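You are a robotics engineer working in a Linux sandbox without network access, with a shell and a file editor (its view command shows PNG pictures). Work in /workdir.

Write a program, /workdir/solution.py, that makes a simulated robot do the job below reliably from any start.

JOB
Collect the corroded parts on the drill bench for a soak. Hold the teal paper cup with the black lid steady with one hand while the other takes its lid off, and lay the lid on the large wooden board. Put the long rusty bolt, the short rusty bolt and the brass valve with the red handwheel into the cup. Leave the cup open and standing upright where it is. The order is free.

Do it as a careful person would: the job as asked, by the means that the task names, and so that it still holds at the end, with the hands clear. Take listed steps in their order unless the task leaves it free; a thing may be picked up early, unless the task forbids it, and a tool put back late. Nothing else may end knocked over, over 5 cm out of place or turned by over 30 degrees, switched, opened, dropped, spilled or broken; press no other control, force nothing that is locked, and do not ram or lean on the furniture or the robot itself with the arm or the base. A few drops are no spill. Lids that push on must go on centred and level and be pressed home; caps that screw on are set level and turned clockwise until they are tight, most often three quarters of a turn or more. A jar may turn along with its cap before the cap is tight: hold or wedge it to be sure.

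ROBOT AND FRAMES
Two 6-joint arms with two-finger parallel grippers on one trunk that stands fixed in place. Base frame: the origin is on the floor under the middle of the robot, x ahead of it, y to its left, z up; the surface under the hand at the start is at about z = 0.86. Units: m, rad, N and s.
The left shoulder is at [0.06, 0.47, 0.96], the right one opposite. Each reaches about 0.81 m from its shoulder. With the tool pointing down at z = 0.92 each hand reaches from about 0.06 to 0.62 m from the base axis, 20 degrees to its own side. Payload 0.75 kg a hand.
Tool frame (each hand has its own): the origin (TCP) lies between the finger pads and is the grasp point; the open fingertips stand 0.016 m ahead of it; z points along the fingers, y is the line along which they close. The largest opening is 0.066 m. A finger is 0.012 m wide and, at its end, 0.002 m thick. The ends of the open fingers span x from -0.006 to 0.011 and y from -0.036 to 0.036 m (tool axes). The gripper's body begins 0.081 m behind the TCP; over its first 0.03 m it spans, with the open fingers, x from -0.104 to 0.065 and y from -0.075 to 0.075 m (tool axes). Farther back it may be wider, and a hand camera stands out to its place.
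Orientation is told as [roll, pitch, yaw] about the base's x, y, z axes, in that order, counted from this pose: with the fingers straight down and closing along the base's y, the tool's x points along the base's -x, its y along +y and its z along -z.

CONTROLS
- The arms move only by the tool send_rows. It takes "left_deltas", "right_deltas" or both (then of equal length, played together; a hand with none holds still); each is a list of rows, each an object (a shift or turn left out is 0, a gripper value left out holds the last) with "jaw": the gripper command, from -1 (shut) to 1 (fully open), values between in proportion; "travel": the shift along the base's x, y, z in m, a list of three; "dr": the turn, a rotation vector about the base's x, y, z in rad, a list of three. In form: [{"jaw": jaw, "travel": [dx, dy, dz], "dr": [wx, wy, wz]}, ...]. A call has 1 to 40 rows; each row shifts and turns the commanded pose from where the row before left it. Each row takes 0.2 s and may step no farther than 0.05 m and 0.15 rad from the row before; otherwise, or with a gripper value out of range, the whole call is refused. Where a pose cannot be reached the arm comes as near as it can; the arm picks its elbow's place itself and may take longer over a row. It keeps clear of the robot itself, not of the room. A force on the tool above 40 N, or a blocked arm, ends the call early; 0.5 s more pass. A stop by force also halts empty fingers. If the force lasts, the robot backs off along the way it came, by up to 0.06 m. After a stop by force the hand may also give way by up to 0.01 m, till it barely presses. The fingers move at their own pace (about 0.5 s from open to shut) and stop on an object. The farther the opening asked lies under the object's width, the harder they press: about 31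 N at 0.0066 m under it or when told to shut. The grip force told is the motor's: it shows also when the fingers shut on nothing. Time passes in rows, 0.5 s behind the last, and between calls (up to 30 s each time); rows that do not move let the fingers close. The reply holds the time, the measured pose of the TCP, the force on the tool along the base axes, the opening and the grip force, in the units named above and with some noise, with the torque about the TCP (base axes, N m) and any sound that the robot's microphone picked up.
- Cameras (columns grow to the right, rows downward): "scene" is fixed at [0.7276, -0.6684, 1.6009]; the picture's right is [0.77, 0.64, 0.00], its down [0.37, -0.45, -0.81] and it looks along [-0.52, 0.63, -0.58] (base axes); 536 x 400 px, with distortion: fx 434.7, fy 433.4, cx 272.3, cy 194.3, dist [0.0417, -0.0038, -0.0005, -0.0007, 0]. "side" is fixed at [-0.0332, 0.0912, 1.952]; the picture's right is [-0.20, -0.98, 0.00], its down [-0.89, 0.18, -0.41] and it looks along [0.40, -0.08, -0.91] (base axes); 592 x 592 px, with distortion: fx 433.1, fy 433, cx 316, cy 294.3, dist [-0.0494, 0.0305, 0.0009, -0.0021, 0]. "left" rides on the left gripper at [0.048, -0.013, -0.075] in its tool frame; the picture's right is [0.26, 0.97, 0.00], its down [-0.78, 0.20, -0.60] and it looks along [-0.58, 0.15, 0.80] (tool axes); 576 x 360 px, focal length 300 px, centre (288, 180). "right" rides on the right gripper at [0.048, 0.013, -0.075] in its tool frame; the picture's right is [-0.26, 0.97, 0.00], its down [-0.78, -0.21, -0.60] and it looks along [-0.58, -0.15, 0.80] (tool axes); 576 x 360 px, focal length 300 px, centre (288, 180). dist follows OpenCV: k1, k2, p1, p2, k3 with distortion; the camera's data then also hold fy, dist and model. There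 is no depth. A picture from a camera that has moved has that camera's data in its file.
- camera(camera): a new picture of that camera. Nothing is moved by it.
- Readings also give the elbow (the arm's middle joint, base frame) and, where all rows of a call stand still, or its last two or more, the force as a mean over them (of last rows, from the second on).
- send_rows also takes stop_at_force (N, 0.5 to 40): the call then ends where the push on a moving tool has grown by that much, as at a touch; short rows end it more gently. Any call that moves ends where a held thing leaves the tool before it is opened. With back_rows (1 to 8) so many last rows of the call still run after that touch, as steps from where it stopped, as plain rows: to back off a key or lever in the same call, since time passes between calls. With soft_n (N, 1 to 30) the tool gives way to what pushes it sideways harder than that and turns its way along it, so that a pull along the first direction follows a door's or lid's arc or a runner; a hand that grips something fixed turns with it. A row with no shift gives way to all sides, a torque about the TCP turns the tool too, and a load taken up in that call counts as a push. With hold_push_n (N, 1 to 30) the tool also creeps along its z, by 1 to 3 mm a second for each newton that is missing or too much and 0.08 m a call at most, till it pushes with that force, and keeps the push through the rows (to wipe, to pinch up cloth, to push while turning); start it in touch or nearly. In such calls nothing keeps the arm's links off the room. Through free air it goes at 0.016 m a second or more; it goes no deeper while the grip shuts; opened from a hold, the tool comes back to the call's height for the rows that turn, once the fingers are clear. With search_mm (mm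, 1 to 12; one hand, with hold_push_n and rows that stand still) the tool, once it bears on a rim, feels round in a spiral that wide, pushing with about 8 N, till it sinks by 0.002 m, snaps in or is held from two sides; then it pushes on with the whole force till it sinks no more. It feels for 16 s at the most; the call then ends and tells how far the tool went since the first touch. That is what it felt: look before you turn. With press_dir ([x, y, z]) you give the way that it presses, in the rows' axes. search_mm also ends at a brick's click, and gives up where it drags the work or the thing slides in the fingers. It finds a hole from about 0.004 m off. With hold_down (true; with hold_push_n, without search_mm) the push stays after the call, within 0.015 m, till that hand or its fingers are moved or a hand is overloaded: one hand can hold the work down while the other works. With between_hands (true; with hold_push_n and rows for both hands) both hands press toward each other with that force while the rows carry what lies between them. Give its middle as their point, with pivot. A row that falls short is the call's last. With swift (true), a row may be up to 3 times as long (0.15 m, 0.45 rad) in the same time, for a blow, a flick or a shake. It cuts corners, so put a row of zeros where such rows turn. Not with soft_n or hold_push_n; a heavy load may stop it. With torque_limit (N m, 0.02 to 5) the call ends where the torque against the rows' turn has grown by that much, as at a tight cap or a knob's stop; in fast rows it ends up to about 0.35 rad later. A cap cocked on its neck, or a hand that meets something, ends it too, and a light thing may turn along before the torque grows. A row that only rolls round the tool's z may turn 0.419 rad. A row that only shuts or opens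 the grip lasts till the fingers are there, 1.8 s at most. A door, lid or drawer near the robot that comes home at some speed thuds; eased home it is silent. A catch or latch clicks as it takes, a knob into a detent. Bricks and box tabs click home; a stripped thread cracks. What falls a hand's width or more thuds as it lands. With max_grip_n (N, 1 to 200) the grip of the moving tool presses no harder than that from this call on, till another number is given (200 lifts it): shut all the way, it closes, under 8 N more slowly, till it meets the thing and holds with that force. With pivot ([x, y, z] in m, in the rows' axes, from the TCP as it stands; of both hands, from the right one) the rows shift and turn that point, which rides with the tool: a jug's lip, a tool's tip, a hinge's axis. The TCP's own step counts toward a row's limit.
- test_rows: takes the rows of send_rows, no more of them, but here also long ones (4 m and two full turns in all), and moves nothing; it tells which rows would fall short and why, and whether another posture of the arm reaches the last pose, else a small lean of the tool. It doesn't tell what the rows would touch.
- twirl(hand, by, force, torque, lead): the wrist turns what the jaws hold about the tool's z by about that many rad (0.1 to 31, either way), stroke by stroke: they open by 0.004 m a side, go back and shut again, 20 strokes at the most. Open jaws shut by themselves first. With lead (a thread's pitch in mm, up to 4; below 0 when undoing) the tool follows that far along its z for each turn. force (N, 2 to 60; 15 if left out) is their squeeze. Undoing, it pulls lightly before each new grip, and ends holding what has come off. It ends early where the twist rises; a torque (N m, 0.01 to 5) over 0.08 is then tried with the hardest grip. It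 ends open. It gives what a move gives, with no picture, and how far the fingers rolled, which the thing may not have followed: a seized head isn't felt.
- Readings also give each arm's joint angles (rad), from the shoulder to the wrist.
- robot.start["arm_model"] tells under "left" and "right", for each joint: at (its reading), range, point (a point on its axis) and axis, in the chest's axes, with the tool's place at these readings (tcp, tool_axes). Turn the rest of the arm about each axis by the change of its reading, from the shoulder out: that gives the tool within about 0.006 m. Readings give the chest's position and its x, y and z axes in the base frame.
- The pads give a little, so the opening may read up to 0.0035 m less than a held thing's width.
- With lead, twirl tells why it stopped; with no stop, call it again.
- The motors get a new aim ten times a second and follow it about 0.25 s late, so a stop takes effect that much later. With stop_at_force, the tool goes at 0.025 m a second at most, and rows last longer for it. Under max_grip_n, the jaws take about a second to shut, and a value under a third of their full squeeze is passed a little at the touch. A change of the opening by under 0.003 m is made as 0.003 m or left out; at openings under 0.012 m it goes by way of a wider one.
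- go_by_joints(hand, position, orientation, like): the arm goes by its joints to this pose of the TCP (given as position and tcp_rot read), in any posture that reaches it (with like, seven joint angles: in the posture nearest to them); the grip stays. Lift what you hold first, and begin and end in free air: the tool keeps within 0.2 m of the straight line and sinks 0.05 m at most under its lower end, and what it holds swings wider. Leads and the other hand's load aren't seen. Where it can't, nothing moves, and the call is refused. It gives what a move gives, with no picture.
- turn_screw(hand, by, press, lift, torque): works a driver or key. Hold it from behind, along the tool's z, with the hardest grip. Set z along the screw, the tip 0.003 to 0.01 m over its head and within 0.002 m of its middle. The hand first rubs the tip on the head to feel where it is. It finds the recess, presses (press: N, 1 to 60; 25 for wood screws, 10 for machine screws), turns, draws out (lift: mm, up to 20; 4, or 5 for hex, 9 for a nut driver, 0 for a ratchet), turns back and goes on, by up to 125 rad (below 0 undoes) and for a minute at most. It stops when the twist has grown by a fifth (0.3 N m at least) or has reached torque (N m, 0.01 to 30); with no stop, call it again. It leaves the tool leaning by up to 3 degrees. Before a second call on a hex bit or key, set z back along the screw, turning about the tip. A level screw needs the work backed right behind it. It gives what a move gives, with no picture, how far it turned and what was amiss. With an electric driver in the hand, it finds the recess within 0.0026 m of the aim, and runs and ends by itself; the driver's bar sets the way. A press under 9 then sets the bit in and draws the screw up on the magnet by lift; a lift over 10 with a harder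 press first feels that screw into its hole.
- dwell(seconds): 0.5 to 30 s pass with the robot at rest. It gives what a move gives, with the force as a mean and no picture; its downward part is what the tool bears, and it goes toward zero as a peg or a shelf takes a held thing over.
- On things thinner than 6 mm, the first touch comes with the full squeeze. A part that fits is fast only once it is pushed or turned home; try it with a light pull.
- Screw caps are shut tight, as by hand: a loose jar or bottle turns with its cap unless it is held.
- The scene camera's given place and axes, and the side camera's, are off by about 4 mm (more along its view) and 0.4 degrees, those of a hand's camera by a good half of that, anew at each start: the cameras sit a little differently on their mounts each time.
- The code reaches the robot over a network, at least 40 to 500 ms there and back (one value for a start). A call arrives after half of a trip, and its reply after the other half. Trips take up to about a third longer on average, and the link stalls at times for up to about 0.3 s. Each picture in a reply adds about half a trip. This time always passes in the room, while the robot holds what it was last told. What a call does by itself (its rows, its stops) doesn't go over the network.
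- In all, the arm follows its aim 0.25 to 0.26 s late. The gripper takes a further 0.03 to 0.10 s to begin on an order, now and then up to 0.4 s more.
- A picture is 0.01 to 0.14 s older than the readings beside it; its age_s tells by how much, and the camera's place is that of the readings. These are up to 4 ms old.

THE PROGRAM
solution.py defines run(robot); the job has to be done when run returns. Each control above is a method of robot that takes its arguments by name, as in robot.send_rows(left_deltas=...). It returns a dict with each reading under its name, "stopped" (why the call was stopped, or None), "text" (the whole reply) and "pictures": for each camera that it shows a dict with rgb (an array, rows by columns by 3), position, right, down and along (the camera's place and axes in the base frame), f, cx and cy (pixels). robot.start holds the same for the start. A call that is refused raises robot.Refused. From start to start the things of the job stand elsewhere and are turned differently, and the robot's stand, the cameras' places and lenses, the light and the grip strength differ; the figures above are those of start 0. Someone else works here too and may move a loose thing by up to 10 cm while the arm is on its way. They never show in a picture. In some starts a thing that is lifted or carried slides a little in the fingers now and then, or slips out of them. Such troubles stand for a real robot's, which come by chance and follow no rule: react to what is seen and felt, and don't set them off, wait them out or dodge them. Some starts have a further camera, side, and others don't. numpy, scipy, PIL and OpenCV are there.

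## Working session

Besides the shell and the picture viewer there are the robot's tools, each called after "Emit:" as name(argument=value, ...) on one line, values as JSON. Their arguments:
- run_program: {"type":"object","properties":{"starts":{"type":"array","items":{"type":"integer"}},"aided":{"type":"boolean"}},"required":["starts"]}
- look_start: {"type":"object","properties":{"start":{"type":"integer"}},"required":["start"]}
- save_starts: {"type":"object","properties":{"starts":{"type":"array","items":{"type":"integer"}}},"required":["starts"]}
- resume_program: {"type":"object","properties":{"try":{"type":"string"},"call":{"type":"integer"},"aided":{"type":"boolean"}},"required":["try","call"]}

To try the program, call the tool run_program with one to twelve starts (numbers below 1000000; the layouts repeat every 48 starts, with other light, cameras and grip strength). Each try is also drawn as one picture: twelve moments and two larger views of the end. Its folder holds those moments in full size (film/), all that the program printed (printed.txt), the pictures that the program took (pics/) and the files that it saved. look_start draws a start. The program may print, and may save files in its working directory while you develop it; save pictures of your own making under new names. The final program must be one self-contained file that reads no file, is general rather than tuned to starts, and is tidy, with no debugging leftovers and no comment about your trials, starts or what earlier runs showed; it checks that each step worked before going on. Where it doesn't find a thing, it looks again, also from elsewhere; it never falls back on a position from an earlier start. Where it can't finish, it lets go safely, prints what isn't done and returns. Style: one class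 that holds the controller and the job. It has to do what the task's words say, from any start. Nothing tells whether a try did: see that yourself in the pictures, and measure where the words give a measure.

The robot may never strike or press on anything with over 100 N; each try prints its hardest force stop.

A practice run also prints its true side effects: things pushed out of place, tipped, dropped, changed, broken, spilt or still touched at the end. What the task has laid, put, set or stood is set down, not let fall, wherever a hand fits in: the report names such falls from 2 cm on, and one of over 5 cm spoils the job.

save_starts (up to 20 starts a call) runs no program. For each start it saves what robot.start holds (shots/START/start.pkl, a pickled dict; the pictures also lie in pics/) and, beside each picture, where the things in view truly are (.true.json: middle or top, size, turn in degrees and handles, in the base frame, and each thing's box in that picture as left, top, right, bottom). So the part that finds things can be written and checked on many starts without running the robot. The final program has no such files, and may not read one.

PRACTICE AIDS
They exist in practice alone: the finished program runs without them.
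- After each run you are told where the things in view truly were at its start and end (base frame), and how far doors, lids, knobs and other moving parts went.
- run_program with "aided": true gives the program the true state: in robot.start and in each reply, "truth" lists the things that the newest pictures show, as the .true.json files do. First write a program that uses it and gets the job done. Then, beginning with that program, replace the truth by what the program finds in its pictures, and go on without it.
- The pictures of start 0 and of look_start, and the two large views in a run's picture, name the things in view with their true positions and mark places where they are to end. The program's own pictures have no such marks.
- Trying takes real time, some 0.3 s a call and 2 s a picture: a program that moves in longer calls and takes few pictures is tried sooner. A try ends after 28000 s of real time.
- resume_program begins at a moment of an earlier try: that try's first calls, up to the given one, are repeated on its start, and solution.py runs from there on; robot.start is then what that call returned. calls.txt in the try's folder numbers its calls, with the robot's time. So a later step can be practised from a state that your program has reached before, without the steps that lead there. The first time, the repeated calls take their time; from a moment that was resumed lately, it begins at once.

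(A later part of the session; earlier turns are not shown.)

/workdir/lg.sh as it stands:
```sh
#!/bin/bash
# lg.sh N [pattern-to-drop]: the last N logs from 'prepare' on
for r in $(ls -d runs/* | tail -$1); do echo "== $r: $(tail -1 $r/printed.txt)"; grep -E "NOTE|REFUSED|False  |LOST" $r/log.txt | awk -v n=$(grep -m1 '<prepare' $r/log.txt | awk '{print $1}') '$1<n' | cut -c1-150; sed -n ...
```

Emit:
run_program(starts=[124,131,133,116,120,123], aided=true)

```text
start 124: the program ran to its end; ended at 379 s after 276 calls; force stops 1, the hardest at 40 N; side effects: none; picture: runs/056_start124/film.png
truly, at the start (base frame, m): paper coffee cup middle [0.479, 0.121, 0.941], turned -74.0 degrees; long rusty bolt middle [0.541, -0.217, 0.868], turned 127.0 degrees; short rusty bolt middle [0.35, -0.354, 0.868], turned -74.0 degrees; tarnished brass valve middle [0.416, -0.43, 0.888], turned -71.0 degrees; drill vise screw middle [0.453, 0.505, 1.07], turned to -0.0 degrees (shut 0.0, open 2520.0); drill vise jaw middle [0.53, 0.505, 1.069], slid to -0.0 (shut 0.0, open 0.028); drill press switch middle [0.52, 0.505, 1.331], turned to -0.0 degrees (shut 0.0, open 50.0); drill press chuck middle [0.585, 0.505, 1.212], turned to 0.0 degrees (shut 0.0, open 360.0); drill press table middle [0.59, 0.505, 1.041], slid to 0.06 (shut 0.0, open 0.08); drill press quill middle [0.585, 0.505, 1.303], slid to -0.0 (shut 0.0, open 0.07); drill press feed lever middle [0.62, 0.419, 1.33], turned to -0.0 degrees (shut 0.0, open 160.0); cup lid middle [0.479, 0.121, 1.032], turned -74.0 degrees; table crank middle [0.72, 0.433, 1.068], turned to -0.0 degrees (shut -2160.0, open 720.0)
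truly, at the end (base frame, m): paper coffee cup middle [0.484, 0.116, 0.941], turned -72.0 degrees; long rusty bolt middle [0.496, 0.104, 0.92], turned -2.0 degrees; short rusty bolt middle [0.466, 0.115, 0.905], turned 13.0 degrees; tarnished brass valve middle [0.485, 0.119, 0.91], turned 69.0 degrees; drill vise screw middle [0.453, 0.505, 1.07], turned to -0.0 degrees (shut 0.0, open 2520.0); drill press switch middle [0.52, 0.505, 1.331], turned to -0.0 degrees (shut 0.0, open 50.0); drill vise jaw middle [0.53, 0.505, 1.069], slid to -0.0 (shut 0.0, open 0.028); drill press chuck middle [0.585, 0.505, 1.212], turned to 0.0 degrees (shut 0.0, open 360.0); drill press quill middle [0.585, 0.505, 1.303], slid to -0.0 (shut 0.0, open 0.07); drill press table middle [0.59, 0.505, 1.041], slid to 0.06 (shut 0.0, open 0.08); drill press feed lever middle [0.62, 0.419, 1.33], turned to -0.0 degrees (shut 0.0, open 160.0)
truly, parts that move: drill vise screw turns from 0 (shut) to 2520 (open) degrees: -0 at the start, -0 to -0 on the way, -0 at the end; drill vise jaw slides from 0 (shut) to 28 (open) mm: -0 at the start, -0 to -0 on the way, -0 at the end; drill press switch turns from 0 (shut) to 50 (open) degrees: -0 at the start, -0 to -0 on the way, -0 at the end; drill press chuck turns from 0 (shut) to 360 (open) degrees: 0 at the start, 0 to 0 on the way, 0 at the end; drill press table slides from 0 (shut) to 80 (open) mm: 60 at the start, 60 to 60 on the way, 60 at the end; drill press quill slides from 0 (shut) to 70 (open) mm: -0 at the start, -0 to -0 on the way, -0 at the end; drill press feed lever turns from 0 (shut) to 160 (open) degrees: -0 at the start, -0 to -0 on the way, -0 at the end; table crank turns from -2160 (shut) to 720 (open) degrees: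 -0 at the start, -0 to -0 on the way, -0 at the end
The job is done.

start 131: the program ran to its end; ended at 549 s after 332 calls; force stops 0; side effects: none; picture: runs/056_start131/film.png
truly, at the start (base frame, m): paper coffee cup middle [0.389, 0.121, 0.941], turned 108.0 degrees; long rusty bolt middle [0.505, -0.006, 0.868], turned -33.0 degrees; short rusty bolt middle [0.402, -0.003, 0.868], turned 0.0 degrees; tarnished brass valve middle [0.388, -0.206, 0.888], turned 34.0 degrees; drill vise screw middle [0.453, 0.355, 1.07], turned to -0.0 degrees (shut 0.0, open 2520.0); drill vise jaw middle [0.53, 0.355, 1.069], slid to -0.0 (shut 0.0, open 0.028); drill press switch middle [0.52, 0.355, 1.331], turned to -0.0 degrees (shut 0.0, open 50.0); drill press chuck middle [0.585, 0.355, 1.212], turned to 0.0 degrees (shut 0.0, open 360.0); drill press table middle [0.59, 0.355, 1.041], slid to 0.06 (shut 0.0, open 0.08); drill press quill middle [0.585, 0.355, 1.303], slid to -0.0 (shut 0.0, open 0.07); cup lid middle [0.389, 0.121, 1.032], turned 108.0 degrees; pine block middle [0.55, -0.373, 0.875], turned 0.0 degrees; drill press feed lever middle [0.62, 0.269, 1.33], turned to -0.0 degrees (shut 0.0, open 160.0)
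truly, at the end (base frame, m): paper coffee cup middle [0.392, 0.118, 0.941], turned 106.0 degrees; long rusty bolt middle [0.408, 0.126, 0.92], turned -54.0 degrees; short rusty bolt middle [0.393, 0.096, 0.983], turned 97.0 degrees; tarnished brass valve middle [0.392, 0.115, 0.91], turned -86.0 degrees; drill vise screw middle [0.453, 0.355, 1.07], turned to -0.0 degrees (shut 0.0, open 2520.0); drill press switch middle [0.52, 0.355, 1.331], turned to -0.0 degrees (shut 0.0, open 50.0); drill vise jaw middle [0.53, 0.355, 1.069], slid to -0.0 (shut 0.0, open 0.028); drill press chuck middle [0.585, 0.355, 1.212], turned to 0.0 degrees (shut 0.0, open 360.0); drill press quill middle [0.585, 0.355, 1.303], slid to -0.0 (shut 0.0, open 0.07); drill press table middle [0.59, 0.355, 1.041], slid to 0.06 (shut 0.0, open 0.08)
truly, parts that move: drill vise screw turns from 0 (shut) to 2520 (open) degrees: -0 at the start, -0 to -0 on the way, -0 at the end; drill vise jaw slides from 0 (shut) to 28 (open) mm: -0 at the start, -0 to -0 on the way, -0 at the end; drill press switch turns from 0 (shut) to 50 (open) degrees: -0 at the start, -0 to -0 on the way, -0 at the end; drill press chuck turns from 0 (shut) to 360 (open) degrees: 0 at the start, 0 to 0 on the way, 0 at the end; drill press table slides from 0 (shut) to 80 (open) mm: 60 at the start, 60 to 60 on the way, 60 at the end; drill press quill slides from 0 (shut) to 70 (open) mm: -0 at the start, -0 to -0 on the way, -0 at the end; drill press feed lever turns from 0 (shut) to 160 (open) degrees: -0 at the start, -0 to -0 on the way, -0 at the end; table crank turns from -2160 (shut) to 720 (open) degrees: -0 at the start, -0 to -0 on the way, -0 at the end
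The job is done.

start 133: the program ran to its end; ended at 516 s after 315 calls; force stops 1, the hardest at 40 N; side effects: none; picture: runs/056_start133/film.png
truly, at the start (base frame, m): paper coffee cup middle [0.433, 0.378, 0.941], turned -97.0 degrees; long rusty bolt middle [0.32, 0.274, 0.868], turned 96.0 degrees; short rusty bolt middle [0.464, 0.155, 0.868], turned 19.0 degrees; tarnished brass valve middle [0.41, 0.034, 0.888], turned 48.0 degrees; cup lid middle [0.433, 0.378, 1.032], turned -97.0 degrees; drill vise screw middle [0.403, 0.555, 1.07], turned to -0.0 degrees (shut 0.0, open 2520.0); drill press switch middle [0.47, 0.555, 1.331], turned to -0.0 degrees (shut 0.0, open 50.0); drill vise jaw middle [0.48, 0.555, 1.069], slid to -0.0 (shut 0.0, open 0.028); drill press chuck middle [0.535, 0.555, 1.212], turned to 0.0 degrees (shut 0.0, open 360.0); drill press feed lever middle [0.57, 0.469, 1.33], turned to -0.0 degrees (shut 0.0, open 160.0); drill press quill middle [0.535, 0.555, 1.303], slid to -0.0 (shut 0.0, open 0.07); drill press table middle [0.54, 0.555, 1.041], slid to 0.06 (shut 0.0, open 0.08); table crank middle [0.67, 0.483, 1.068], turned to -0.0 degrees (shut -2160.0, open 720.0)
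truly, at the end (base frame, m): paper coffee cup middle [0.437, 0.375, 0.941], turned -89.0 degrees; short rusty bolt middle [0.419, 0.373, 0.905], turned 76.0 degrees; tarnished brass valve middle [0.437, 0.378, 0.91], turned -102.0 degrees; drill vise screw middle [0.403, 0.555, 1.07], turned to -0.0 degrees (shut 0.0, open 2520.0); drill press switch middle [0.47, 0.555, 1.331], turned to -0.0 degrees (shut 0.0, open 50.0); drill vise jaw middle [0.48, 0.555, 1.069], slid to -0.0 (shut 0.0, open 0.028); drill press chuck middle [0.535, 0.555, 1.212], turned to 0.0 degrees (shut 0.0, open 360.0); drill press quill middle [0.535, 0.555, 1.303], slid to -0.0 (shut 0.0, open 0.07); drill press table middle [0.54, 0.555, 1.041], slid to 0.06 (shut 0.0, open 0.08); drill press feed lever middle [0.57, 0.469, 1.33], turned to -0.0 degrees (shut 0.0, open 160.0)
truly, parts that move: drill vise screw turns from 0 (shut) to 2520 (open) degrees: -0 at the start, -0 to -0 on the way, -0 at the end; drill press switch turns from 0 (shut) to 50 (open) degrees: -0 at the start, -0 to -0 on the way, -0 at the end; drill vise jaw slides from 0 (shut) to 28 (open) mm: -0 at the start, -0 to -0 on the way, -0 at the end; drill press chuck turns from 0 (shut) to 360 (open) degrees: 0 at the start, 0 to 0 on the way, 0 at the end; drill press feed lever turns from 0 (shut) to 160 (open) degrees: -0 at the start, -0 to -0 on the way, -0 at the end; drill press quill slides from 0 (shut) to 70 (open) mm: -0 at the start, -0 to -0 on the way, -0 at the end; drill press table slides from 0 (shut) to 80 (open) mm: 60 at the start, 60 to 60 on the way, 60 at the end; table crank turns from -2160 (shut) to 720 (open) degrees: -0 at the start, -0 to -0 on the way, -0 at the end
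The job is done.

start 116: the program ran to its end; ended at 409 s after 271 calls; force stops 0; side effects: none; picture: runs/056_start116/film.png
truly, at the start (base frame, m): paper coffee cup middle [0.468, 0.2, 0.941], turned -2.0 degrees; long rusty bolt middle [0.393, -0.049, 0.868], turned -127.0 degrees; short rusty bolt middle [0.463, -0.19, 0.868], turned 92.0 degrees; tarnished brass valve middle [0.322, -0.197, 0.888], turned -54.0 degrees; drill vise screw middle [0.403, 0.505, 1.07], turned to -0.0 degrees (shut 0.0, open 2520.0); drill vise jaw middle [0.48, 0.505, 1.069], slid to -0.0 (shut 0.0, open 0.028); drill press chuck middle [0.535, 0.505, 1.212], turned to 0.0 degrees (shut 0.0, open 360.0); drill press table middle [0.54, 0.505, 1.041], slid to 0.06 (shut 0.0, open 0.08); drill press feed lever middle [0.57, 0.419, 1.33], turned to -0.0 degrees (shut 0.0, open 160.0); cup lid middle [0.468, 0.2, 1.032], turned -2.0 degrees; pine block middle [0.5, -0.41, 0.875], turned 0.0 degrees; table crank middle [0.67, 0.433, 1.068], turned to -0.0 degrees (shut -2160.0, open 720.0)
truly, at the end (base frame, m): paper coffee cup middle [0.471, 0.196, 0.941], turned -3.0 degrees; long rusty bolt middle [0.482, 0.182, 0.92], turned 0.0 degrees; short rusty bolt middle [0.454, 0.199, 0.905], turned 11.0 degrees; tarnished brass valve middle [0.472, 0.199, 0.91], turned 61.0 degrees; drill vise screw middle [0.403, 0.505, 1.07], turned to -0.0 degrees (shut 0.0, open 2520.0); drill vise jaw middle [0.48, 0.505, 1.069], slid to -0.0 (shut 0.0, open 0.028); drill press chuck middle [0.535, 0.505, 1.212], turned to 0.0 degrees (shut 0.0, open 360.0); drill press table middle [0.54, 0.505, 1.041], slid to 0.06 (shut 0.0, open 0.08); drill press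 feed lever middle [0.57, 0.419, 1.33], turned to -0.0 degrees (shut 0.0, open 160.0); pine block middle [0.5, -0.41, 0.875], turned 0.0 degrees
truly, parts that move: drill vise screw turns from 0 (shut) to 2520 (open) degrees: -0 at the start, -0 to -0 on the way, -0 at the end; drill vise jaw slides from 0 (shut) to 28 (open) mm: -0 at the start, -0 to -0 on the way, -0 at the end; drill press chuck turns from 0 (shut) to 360 (open) degrees: 0 at the start, 0 to 0 on the way, 0 at the end; drill press table slides from 0 (shut) to 80 (open) mm: 60 at the start, 60 to 60 on the way, 60 at the end; drill press feed lever turns from 0 (shut) to 160 (open) degrees: -0 at the start, -0 to -0 on the way, -0 at the end; table crank turns from -2160 (shut) to 720 (open) degrees: -0 at the start, -0 to -0 on the way, -0 at the end; spring clamp handle turns from -28 (shut) to 14 (open) degrees: -0.2 at the start, -0.2 to -0.2 on the way, -0.2 at the end; spring clamp handle turns from -28 (shut) to 14 (open) degrees: -0.2 at the start, -0.2 to -0.2 on the way, -0.2 at the end
The job is done.

start 120: the program crashed; ended at 214 s after 141 calls; force stops 0; side effects: coffee cup is still touched; picture: runs/056_start120/film.png
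truly, at the start (base frame, m): paper coffee cup middle [0.449, 0.188, 0.941], turned -171.0 degrees; long rusty bolt middle [0.29, 0.007, 0.868], turned -113.0 degrees; short rusty bolt middle [0.409, -0.054, 0.868], turned -6.0 degrees; tarnished brass valve middle [0.393, -0.189, 0.888], turned 134.0 degrees; cup lid middle [0.449, 0.188, 1.032], turned -171.0 degrees; drill vise screw middle [0.403, 0.405, 1.07], turned to -0.0 degrees (shut 0.0, open 2520.0); drill press switch middle [0.47, 0.405, 1.331], turned to -0.0 degrees (shut 0.0, open 50.0); drill vise jaw middle [0.48, 0.405, 1.069], slid to -0.0 (shut 0.0, open 0.028); drill press feed lever middle [0.57, 0.319, 1.33], turned to -0.0 degrees (shut 0.0, open 160.0); drill press chuck middle [0.535, 0.405, 1.212], turned to 0.0 degrees (shut 0.0, open 360.0); pine block middle [0.5, -0.271, 0.875], turned 0.0 degrees; drill press quill middle [0.535, 0.405, 1.303], slid to -0.0 (shut 0.0, open 0.07); drill press table middle [0.54, 0.405, 1.041], slid to 0.06 (shut 0.0, open 0.08)
truly, at the end (base frame, m): paper coffee cup middle [0.414, 0.145, 0.941], turned -171.0 degrees; long rusty bolt middle [0.29, 0.007, 0.868], turned -113.0 degrees; short rusty bolt middle [0.409, -0.054, 0.868], turned -6.0 degrees; tarnished brass valve middle [0.393, -0.189, 0.888], turned 134.0 degrees; cup lid middle [0.547, -0.152, 0.898], turned 160.0 degrees; pine block middle [0.5, -0.271, 0.875], turned 0.0 degrees; oak board middle [0.6, -0.15, 0.875], turned 0.0 degrees; spring clamp middle [0.246, -0.155, 0.711], turned 0.0 degrees; drill vise screw middle [0.403, 0.405, 1.07], turned to -0.0 degrees (shut 0.0, open 2520.0); spring clamp middle [0.246, -0.28, 0.711], turned 0.0 degrees; drill vise jaw middle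 [0.48, 0.405, 1.069], slid to -0.0 (shut 0.0, open 0.028); drill press table middle [0.54, 0.405, 1.041], slid to 0.06 (shut 0.0, open 0.08); table crank middle [0.67, 0.333, 1.068], turned to -0.0 degrees (shut -2160.0, open 720.0); drill press chuck middle [0.535, 0.405, 1.212], turned to 0.0 degrees (shut 0.0, open 360.0); drill press cord middle [0.825, 0.227, 1.006]
truly, parts that move: drill vise screw turns from 0 (shut) to 2520 (open) degrees: -0 at the start, -0 to -0 on the way, -0 at the end; drill press switch turns from 0 (shut) to 50 (open) degrees: -0 at the start, -0 to -0 on the way, -0 at the end; drill vise jaw slides from 0 (shut) to 28 (open) mm: -0 at the start, -0 to -0 on the way, -0 at the end; drill press feed lever turns from 0 (shut) to 160 (open) degrees: -0 at the start, -0 to -0 on the way, -0 at the end; drill press chuck turns from 0 (shut) to 360 (open) degrees: 0 at the start, 0 to 0 on the way, 0 at the end; drill press quill slides from 0 (shut) to 70 (open) mm: -0 at the start, -0 to -0 on the way, -0 at the end; drill press table slides from 0 (shut) to 80 (open) mm: 60 at the start, 60 to 60 on the way, 60 at the end; table crank turns from -2160 (shut) to 720 (open) degrees: -0 at the start, -0 to -0 on the way, -0 at the end
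Traceback (most recent call last):
  File "solution.py", line 3, in run
    def run(robot): devrun.main(robot)
                    ~~~~~~~~~~~^^^^^^^
  File "/workdir/devrun.py", line 103, in main
    try: (f or Dev.work)(j)
         ~~~~~~~~~~~~~~~^^^
  File "/workdir/main.py", line 1748, in work
    self.fill_cup()
    ~~~~~~~~~~~~~^^
  File "/workdir/main.py", line 1700, in fill_cup
    if name in self.wanted and all(load is None for load in self.load.values()) and self.collect(name):
                                                                                    ~~~~~~~~~~~~^^^^^^
  File "/workdir/devrun.py", line 61, in g
    try: r=f(s,*a,**k)
           ~^^^^^^^^^^
  File "/workdir/main.py", line 1685, in collect
    grip = self.pick(hand, name)
  File "/workdir/devrun.py", line 61, in g
    try: r=f(s,*a,**k)
           ~^^^^^^^^^^
  File "/workdir/main.py", line 1597, in pick
    self.notice(self.look(hand))
    ~~~~~~~~~~~^^^^^^^^^^^^^^^^^
  File "/workdir/devrun.py", line 72, in _notice
    old=dict(s.parts); SoakJob.notice(s,v); out=[]
                       ~~~~~~~~~~~~~~^^^^^
  File "/workdir/main.py", line 1179, in notice
    fit = fit_part(view, [part])
  File "/workdir/main.py", line 628, in fit_part
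    inside = at_height(view, pixels, middle[2])[:, 0] - view.edge
             ~~~~~~~~~^^^^^^^^^^^^^^^^^^^^^^^^^
  File "/workdir/main.py", line 344, in at_height
    along = rays(view, pixels)
  File "/workdir/main.py", line 338, in rays
    flat = cv2.undistortPoints(np.array(pixels, float).reshape(-1, 1, 2), view.lens, view.dist)[:, 0]
           ~~~~~~~~~~~~~~~~~~~^^^^^^^^^^^^^^^^^^^^^^^^^^^^^^^^^^^^^^^^^^^^^^^^^^^^^^^^^^^^^^^^^
cv2.error: OpenCV(4.12.0) /io/opencv/modules/calib3d/src/undistort.dispatch.cpp:347: error: (-215:Assertion failed) CV_IS_MAT(_src) && CV_IS_MAT(_dst) && (_src->rows == 1 || _src->cols == 1) && (_dst->rows == 1 || _dst->cols == 1) && _src->cols + _src->rows - 1 == _dst->rows + _dst->cols - 1 && (CV_MAT_TYPE(_src->type) == CV_32FC2 || CV_MAT_TYPE(_src->type) == CV_64FC2) && (CV_MAT_TYPE(_dst->type) == CV_32FC2 || CV_MAT_TYPE(_dst->type) == CV_64FC2) in function 'cvUndistortPointsInternal'

start 123: the program ran to its end; ended at 365 s after 246 calls; force stops 0; side effects: none; picture: runs/056_start123/film.png
truly, at the start (base frame, m): paper coffee cup middle [0.447, 0.093, 0.941], turned 80.0 degrees; long rusty bolt middle [0.332, -0.041, 0.868], turned 123.0 degrees; short rusty bolt middle [0.375, -0.167, 0.868], turned 52.0 degrees; tarnished brass valve middle [0.403, -0.247, 0.888], turned -9.0 degrees; drill vise screw middle [0.403, 0.505, 1.07], turned to -0.0 degrees (shut 0.0, open 2520.0); drill vise jaw middle [0.48, 0.505, 1.069], slid to -0.0 (shut 0.0, open 0.028); drill press chuck middle [0.535, 0.505, 1.212], turned to 0.0 degrees (shut 0.0, open 360.0); drill press table middle [0.54, 0.505, 1.041], slid to 0.06 (shut 0.0, open 0.08); pine block middle [0.5, -0.381, 0.875], turned 0.0 degrees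; table crank middle [0.67, 0.433, 1.068], turned to -0.0 degrees (shut -2160.0, open 720.0); cup lid middle [0.447, 0.093, 1.032], turned 80.0 degrees
truly, at the end (base frame, m): paper coffee cup middle [0.451, 0.092, 0.941], turned 79.0 degrees; long rusty bolt middle [0.463, 0.079, 0.92], turned 57.0 degrees; short rusty bolt middle [0.434, 0.091, 0.905], turned 57.0 degrees; tarnished brass valve middle [0.452, 0.095, 0.91], turned 67.0 degrees; pine block middle [0.5, -0.381, 0.875], turned 0.0 degrees
truly, parts that move: drill vise screw turns from 0 (shut) to 2520 (open) degrees: -0 at the start, -0 to -0 on the way, -0 at the end; drill vise jaw slides from 0 (shut) to 28 (open) mm: -0 at the start, -0 to -0 on the way, -0 at the end; drill press chuck turns from 0 (shut) to 360 (open) degrees: 0 at the start, 0 to 0 on the way, 0 at the end; drill press table slides from 0 (shut) to 80 (open) mm: 60 at the start, 60 to 60 on the way, 60 at the end; table crank turns from -2160 (shut) to 720 (open) degrees: -0 at the start, -0 to -0 on the way, -0 at the end; drill press feed lever turns from 0 (shut) to 160 (open) degrees: -0 at the start, -0 to -0 on the way, -0 at the end; drill press quill slides from 0 (shut) to 70 (open) mm: -0 at the start, -0 to -0 on the way, -0 at the end
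The job is done.
```

```bash
cd /workdir && W=150 ./lg.sh 6 | cut -c1-150 | awk '/^== /{p=($0 !~ /start12[3]|start116/)} p'; ls -d runs/056*
```

```text
== runs/056_start120: 
 69 107 <hold_cup() True cup[450,189,941]y-170t0 lid[450,189,1032]y-170t0
 80 124 <move_cup(..) True cup[414,144,941]y-170t0 lid[414,144,1032]y-170t0
 87 133 <bring_cup_in_reach() True cup[414,144,941]y-170t0 lid[414,144,1032]y-170t0
100 151 NOTE send_rows ['heard: pop']
105 161 inhand lid send_rows [2,-1,44] op 0.0154 8.1 dip 13 xup 0.0 t 13
107 165 <take_lid(0) True cup[415,144,941]y-170t0 lid[422,150,1078]y-171t13
122 188 <lay_lid(0.89) True cup[415,144,941]y-170t0 lid[547,-152,898]y160t0
125 191 <lid_on_board() True cup[415,144,941]y-170t0 lid[547,-152,898]y160t0
141 213 Traceback (most recent call last):
 File "/workdir/devrun.py", line 103, in main
 try: (f or Dev.work)(j)
 ~~~~~~~~~~~~~~~^^^
 File "/workdir/main.py", line 1748, in work
 self.fill_cup()
 ~~~~~~~~~~~~~^^
 File "/workdir/main.py", line 1700, in fill_cup
 if name in self.wanted and all(load is None for load in self.load.values()) and self.collect(name):
 ~~~~~~~~~~~~^^^^^^
 File "/workdir/devrun.py", line 61, in g
 try: r=f(s,*a,**k)
 ~^^^^^^^^^^
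 File "/workdir/main.py", line 1685, in collect
 grip = self.pick(hand, name)
 File "/workdir/devrun.py", line 61, in g
 try: r=f(s,*a,**k)
 ~^^^^^^^^^^
 File "/workdir/main.py", line 1597, in pick
 ~~~~~~~~~~~^^^^^^^^^^^^^^^^^
 ~~~~~~~~~~~~~~^^^^^
 fit = fit_part(view, [part])
 File "/workdir/main.py", line 628, in fit_part
 inside = at_height(view, pixels, middle[2])[:, 0] - view.edge
 ~~~~~~~~~^^^^^^^^^^^^^^^^^^^^^^^^^
 File "/workdir/main.py", line 344, in at_height
 along = rays(view, pixels)
 File "/workdir/main.py", line 338, in rays
 flat = cv2.undistortPoints(np.array(pixels, float).reshape(-1, 1, 2), view.lens, view.dist)[:, 0]
 ~~~~~~~~~~~~~~~~~~~^^^^^^^^^^^^^^^^^^^^^^^^^^^^^^^^^^^^^^^^^^^^^^^^^^^^^^^^^^^^^^^^^
cv2.error: OpenCV(4.12.0) /io/opencv/modules/calib3d/src/undistort.dispatch.cpp:347: error: (-215:Assertion failed) CV_IS_MAT(_src) && CV_IS_MAT(_dst)


141 213 END ['valve', 'long bolt', 'short bolt'] cpu15 cup[414,145,941]y-171t0 lid[547,-152,898]y160t0 valve[393,-189,888]y134t0 long bolt[290,7,868]y
== runs/056_start124: The job is done.
 72 90 <hold_cup() True cup[481,118,941]y-72t0 lid[481,118,1032]y-72t0
 82 102 <move_cup(..) True cup[462,117,941]y-72t0 lid[462,117,1032]y-72t0
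 89 110 <bring_cup_in_reach() True cup[462,117,941]y-72t0 lid[462,117,1032]y-72t0
103 128 NOTE send_rows ['heard: pop']
108 137 inhand lid send_rows [7,5,42] op 0.0159 7.7 dip 13 xup 0.0 t 18
110 140 <take_lid(0) True cup[462,117,941]y-72t0 lid[470,128,1075]y-72t18
124 160 <lay_lid(0.89) True cup[462,117,941]y-72t0 lid[598,-61,898]y-92t0
127 162 <lid_on_board() True cup[462,117,941]y-72t0 lid[598,-61,898]y-92t0
151 193 inhand valve send_rows [-24,4,-2] op 0.0299 32.7 dip 76 xup -0.24 t 0
154 198 <pick(right,valve) {end=3.14 roll=0.00 tilt=0.25 lean=0.00} cup[463,117,941]y-72t0 valve[429,-428,973]y-71t1
163 208 hover valve 1 dip 14.0 q [ 50. -135. -21.] F 28.0
169 218 <put_in_cup({end=3.14 roll=0.00 tilt=0.25 lean=0.00}) True cup[464,117,941]y-72t0 valve[465,120,921]y59t85
176 233 shows right 1 0 [-49,-42,149] cold 0.02
176 233 <lies_in_cup(valve) True cup[464,117,941]y-72t0 valve[465,120,915]y68t85
176 233 INCUP 176 -113 v[-3,0,915]y68t85
189 252 inhand long bolt send_rows [-4,-3,14] op 0.0108 32.8 dip 76 xup -0.25 t 2
192 257 <pick(right,long bolt) {end=3.14 roll=0.00 tilt=0.25 lean=0.00} cup[464,117,941]y-72t0 long bolt[503,-193,950]y127t2
194 264 inhand long bolt send_rows [-4,5,7] op 0.0108 33.4 dip -8 xup 0.98 t 110
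199 270 SLID long bolt 8 dip 10.0 q [58. 58. 21.] F 9.0
206 276 hover long bolt 2 dip 9.0 q [56. 78. 34.] F 29.0
208 281 NOTE send_rows ['heard: thud']
209 283 <put_in_cup({end=3.14 roll=0.00 tilt=0.25 lean=0.00}) True cup[464,117,941]y-72t0 long bolt[476,104,920]y-103t90
215 292 shows right 1 1 [-49,-41,151] cold 0.04
215 292 <lies_in_cup(long bolt) True cup[464,117,941]y-72t0 long bolt[476,105,920]y-109t90
215 292 INCUP 215 -113 v[-3,0,910]y69t85 l[6,16,920]y-109t90
230 313 NOTE send_rows stopped in row 1 (right hand): the force on the to []
234 320 <pick(right,short bolt) {end=3.14 roll=0.00 tilt=0.25 lean=0.00} cup[464,117,941]y-72t0 short bolt[374,-359,956]y-74t3
242 328 hover short bolt 1 dip 13.0 q [ 59. -110. -30.] F 11.0
245 334 <put_in_cup({end=3.14 roll=0.00 tilt=0.25 lean=0.00}) True cup[464,117,941]y-72t0 short bolt[447,115,905]y-103t90
251 347 shows right 1 2 [-49,-40,154] cold 0.04
251 347 <lies_in_cup(short bolt) True cup[464,117,941]y-72t0 short bolt[447,115,905]y-101t90
251 347 INCUP 251 -113 v[-4,1,910]y69t85 l[6,17,920]y-94t90 s[8,-15,905]y-101t90
267 367 <move_cup([array([0.4804, 0.1219])]) True cup[484,116,941]y-72t0 lid[598,-61,898]y-92t0
276 379 END [] cpu21 cup[484,116,941]y-72t0 lid[598,-61,898]y-92t0 valve[485,119,910]y69t85 long bolt[496,104,920]y-2t90 short bolt[466,115,905]y13t90
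== runs/056_start131: The job is done.
 80 126 <hold_cup() True cup[391,118,941]y108t1 lid[391,119,1032]y108t1
 93 146 NOTE send_rows ['heard: pop']
 98 157 inhand lid send_rows [-13,1,14] op 0.0154 8.0 dip 13 xup -0.0 t 13
100 161 <take_lid(0) True cup[391,119,941]y108t0 lid[370,106,1083]y129t14
115 188 <lay_lid(0.89) True cup[392,119,941]y108t0 lid[565,-187,898]y54t0
119 194 <lid_on_board() True cup[392,119,941]y108t0 lid[565,-187,898]y54t0
142 230 inhand valve send_rows [-26,-4,-3] op 0.0299 24.9 dip 75 xup -0.25 t 0
145 236 NOTE send_rows stopped in row 8 (right hand): the held thing left []
145 236 inhand valve send_rows [-48,-1,78] op 0.0 17.3 dip 76 xup -0.25 t 116
145 236 <pick(right,valve) None cup[392,119,941]y108t0 valve[422,-187,891]y-144t116
151 244 <survey(['valve'],[388,-202]) True 
159 260 inhand valve send_rows [-41,-5,-2] op 0.0191 25.3 dip 76 xup -0.25 t 117
163 268 <pick(right,valve) None cup[392,119,941]y108t0 valve[429,-185,891]y-142t116
170 276 <survey(['valve'],[421,-185]) True 
180 294 inhand valve send_rows [-27,-13,-8] op 0.0276 24.8 dip 76 xup -0.24 t 114
182 297 inhand valve send_rows [-31,-10,19] op 0.0276 25.1 dip 76 xup -0.24 t 129
183 300 NOTE send_rows stopped in row 8 (right hand): the held thing left []
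183 300 inhand valve send_rows [-12,-21,73] op 0.0 18.5 dip 76 xup -0.25 t 180
183 300 <pick(right,valve) None cup[392,119,941]y108t0 valve[448,-201,888]y-116t180
190 308 <survey(['valve'],[419,-175]) True 
202 330 inhand valve send_rows [-18,-2,2] op 0.0251 25.2 dip 61 xup -0.49 t 180
205 336 <pick(right,valve) {end=0.00 roll=0.00 tilt=0.50 lean=0.00} cup[392,119,941]y108t0 valve[453,-230,963]y-113t179
207 340 inhand valve go_by_joints [-28,0,1] op 0.0248 25.4 dip 37 xup 0.32 t 112
215 349 SLID valve 24 dip 7.0 q [56. 22. 34.] F 14.0
217 354 inhand valve go_by_joints [-34,4,-6] op 0.0237 24.4 dip 8 xup 0.99 t 76
223 361 SLID valve 7 dip 4.0 q [70. 94. 30.] F 13.0
229 368 hover valve 1 dip 6.0 q [ 70. 100. 30.] F 13.0
235 381 <put_in_cup({end=0.00 roll=0.00 tilt=0.50 lean=0.00}) True cup[392,119,941]y107t0 valve[391,116,923]y-71t84
241 390 shows right 1 0 [-13,-30,160] cold 0.08
241 390 <lies_in_cup(valve) True cup[392,118,941]y107t0 valve[392,115,918]y-78t84
241 390 INCUP 241 -14 v[1,-3,918]y-78t84
247 398 <survey(['long bolt'],None) True 
258 419 inhand long bolt send_rows [6,4,13] op 0.0099 25.1 dip 70 xup 0.0 t 8
261 426 <pick(right,long bolt) {end=3.14 roll=0.00 tilt=0.00 lean=0.35} cup[392,118,941]y107t0 long bolt[486,-55,955]y-32t8
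268 436 hover long bolt 4 dip 0.0 q [ 75. -47. -22.] F 10.0
271 444 <put_in_cup({end=3.14 roll=0.00 tilt=0.00 lean=0.35}) True cup[392,118,941]y106t0 long bolt[408,126,920]y-101t90
278 458 shows right 1 1 [-14,-31,157] cold 0.08
278 458 <lies_in_cup(long bolt) True cup[392,118,941]y106t0 long bolt[408,126,920]y-106t90
278 458 INCUP 278 -14 v[1,-3,910]y-87t85 l[14,12,920]y-106t90
293 486 inhand short bolt send_rows [-9,-6,13] op 0.0108 25.0 dip 75 xup -0.26 t 4
296 492 <pick(right,short bolt) {end=0.00 roll=0.00 tilt=0.25 lean=0.00} cup[392,118,941]y106t0 short bolt[389,-26,951]y0t4
299 497 inhand short bolt go_by_joints [-9,4,9] op 0.0108 24.8 dip 8 xup 0.99 t 101
306 505 hover short bolt 7 dip 19.0 q [74. 82. 33.] F 21.0
309 513 <put_in_cup({end=0.00 roll=0.00 tilt=0.25 lean=0.00}) True cup[392,118,941]y106t0 short bolt[393,96,983]y97t101
315 522 shows right 1 2 [-17,-29,161] cold 0.09
315 522 <lies_in_cup(short bolt) True cup[392,118,941]y106t0 short bolt[393,96,983]y97t101
315 522 INCUP 315 -14 v[1,-3,910]y-86t85 l[14,12,920]y-87t90 s[6,-21,983]y97t101
330 549 END [] cpu32 cup[392,118,941]y106t0 lid[565,-187,898]y54t0 valve[392,115,910]y-86t85 long bolt[408,126,920]y-54t90 short bolt[393,96,983]y97t1
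== runs/056_start133: The job is done.
 72 119 <hold_cup() True cup[436,376,941]y-95t0 lid[436,375,1032]y-95t0
 82 149 <move_cup(..) True cup[324,145,941]y-128t0 lid[324,145,1032]y-128t0
 91 161 <bring_cup_in_reach() True cup[324,145,941]y-128t0 lid[324,145,1032]y-128t0
103 179 NOTE send_rows ['heard: pop']
108 190 inhand lid send_rows [5,1,45] op 0.0156 9.6 dip 13 xup 0.01 t 13
110 194 <take_lid(0) True cup[324,145,941]y-128t0 lid[332,150,1077]y-131t14
124 217 <lay_lid(0.89) True cup[324,145,941]y-128t0 lid[548,3,898]y-141t0
127 220 <lid_on_board() True cup[324,145,941]y-128t0 lid[548,3,898]y-141t0
146 252 inhand valve send_rows [-33,3,-2] op 0.0296 33.0 dip 76 xup -0.25 t 0
149 258 <pick(right,valve) {end=0.00 roll=0.00 tilt=0.25 lean=0.00} cup[324,145,941]y-128t0 valve[401,-6,974]y47t0
156 267 hover valve 2 dip 16.0 q [ 66. -73. 31.] F 14.0
162 278 <put_in_cup({end=0.00 roll=0.00 tilt=0.25 lean=0.00}) True cup[324,144,941]y-129t0 valve[327,146,928]y-155t85
169 289 shows right 1 0 [-10,-29,158] cold 0.09
169 289 <lies_in_cup(valve) True cup[324,145,941]y-129t0 valve[327,146,923]y-148t85
169 289 INCUP 169 -136 v[-3,1,923]y-148t85
184 311 sight left False False [319,140,942] [-0. 0.2] cup[321,143,941]y-125t0
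198 330 NOTE send_rows stopped in row 1 (left hand): the force on the too []
199 332 inhand long bolt send_rows [1,1,12] op 0.011 33.2 dip 61 xup -0.49 t 3
202 338 <pick(left,long bolt) {end=3.14 roll=0.00 tilt=0.50 lean=0.00} cup[321,143,941]y-125t0 long bolt[335,307,945]y97t2
208 346 hover long bolt 4 dip 27.0 q [116. -58. 39.] F 9.0
210 346 <cup_stays(right) True cup[321,143,941]y-125t0 long bolt[332,121,1099]y-69t88
212 355 NOTE send_rows ['heard: thud']
213 357 <put_in_cup({end=3.14 roll=0.00 tilt=0.50 lean=0.00}) True cup[321,143,941]y-125t0 long bolt[330,127,920]y3t90
224 373 shows left 1 1 [12,-16,164] cold 0.03
224 373 <lies_in_cup(long bolt) True cup[321,143,941]y-125t0 long bolt[330,127,920]y3t90
224 373 INCUP 219 -136 v[-4,0,911]y-138t85 l[5,18,920]y3t90
228 378 sight left False False [319,140,942] [-0. 0.1] cup[321,143,941]y-125t0
249 410 <pick(left,short bolt) {end=3.14 roll=3.14 tilt=0.00 lean=0.00} cup[321,143,941]y-125t0 short bolt[455,178,957]y19t4
252 414 OFFBENCH [296,160,1263]
253 416 OFFBENCH [298,158,1258]
257 420 hover short bolt 7 dip -4.0 q [146. -3. -35.] F 10.0
259 420 <cup_stays(right) True cup[321,143,941]y-125t0 short bolt[305,152,1084]y-61t86
261 426 NOTE send_rows ['heard: thud']
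262 428 <put_in_cup({end=3.14 roll=3.14 tilt=0.00 lean=0.00}) True cup[321,143,941]y-125t0 short bolt[306,152,905]y49t90
272 443 shows left 1 2 [-19,27,164] cold 0.01
272 443 <lies_in_cup(short bolt) True cup[321,143,941]y-125t0 short bolt[306,152,905]y49t90
272 443 INCUP 268 -136 v[-4,0,911]y-138t85 l[5,18,920]y43t90 s[5,-17,905]y49t90
289 469 <hold_cup() True cup[323,142,941]y-124t0 lid[548,3,898]y-141t0
305 500 <move_cup([array([0.4379, 0.3707])]) True cup[437,375,941]y-89t0 lid[548,3,898]y-141t0
315 516 END [] cpu26 cup[437,375,941]y-89t0 lid[548,3,898]y-141t0 valve[437,378,910]y-102t85 long bolt[453,367,920]y75t90 short bolt[419,373,905]y76t9
runs/056_start116
runs/056_start120
runs/056_start123
runs/056_start124
runs/056_start131
runs/056_start133
```

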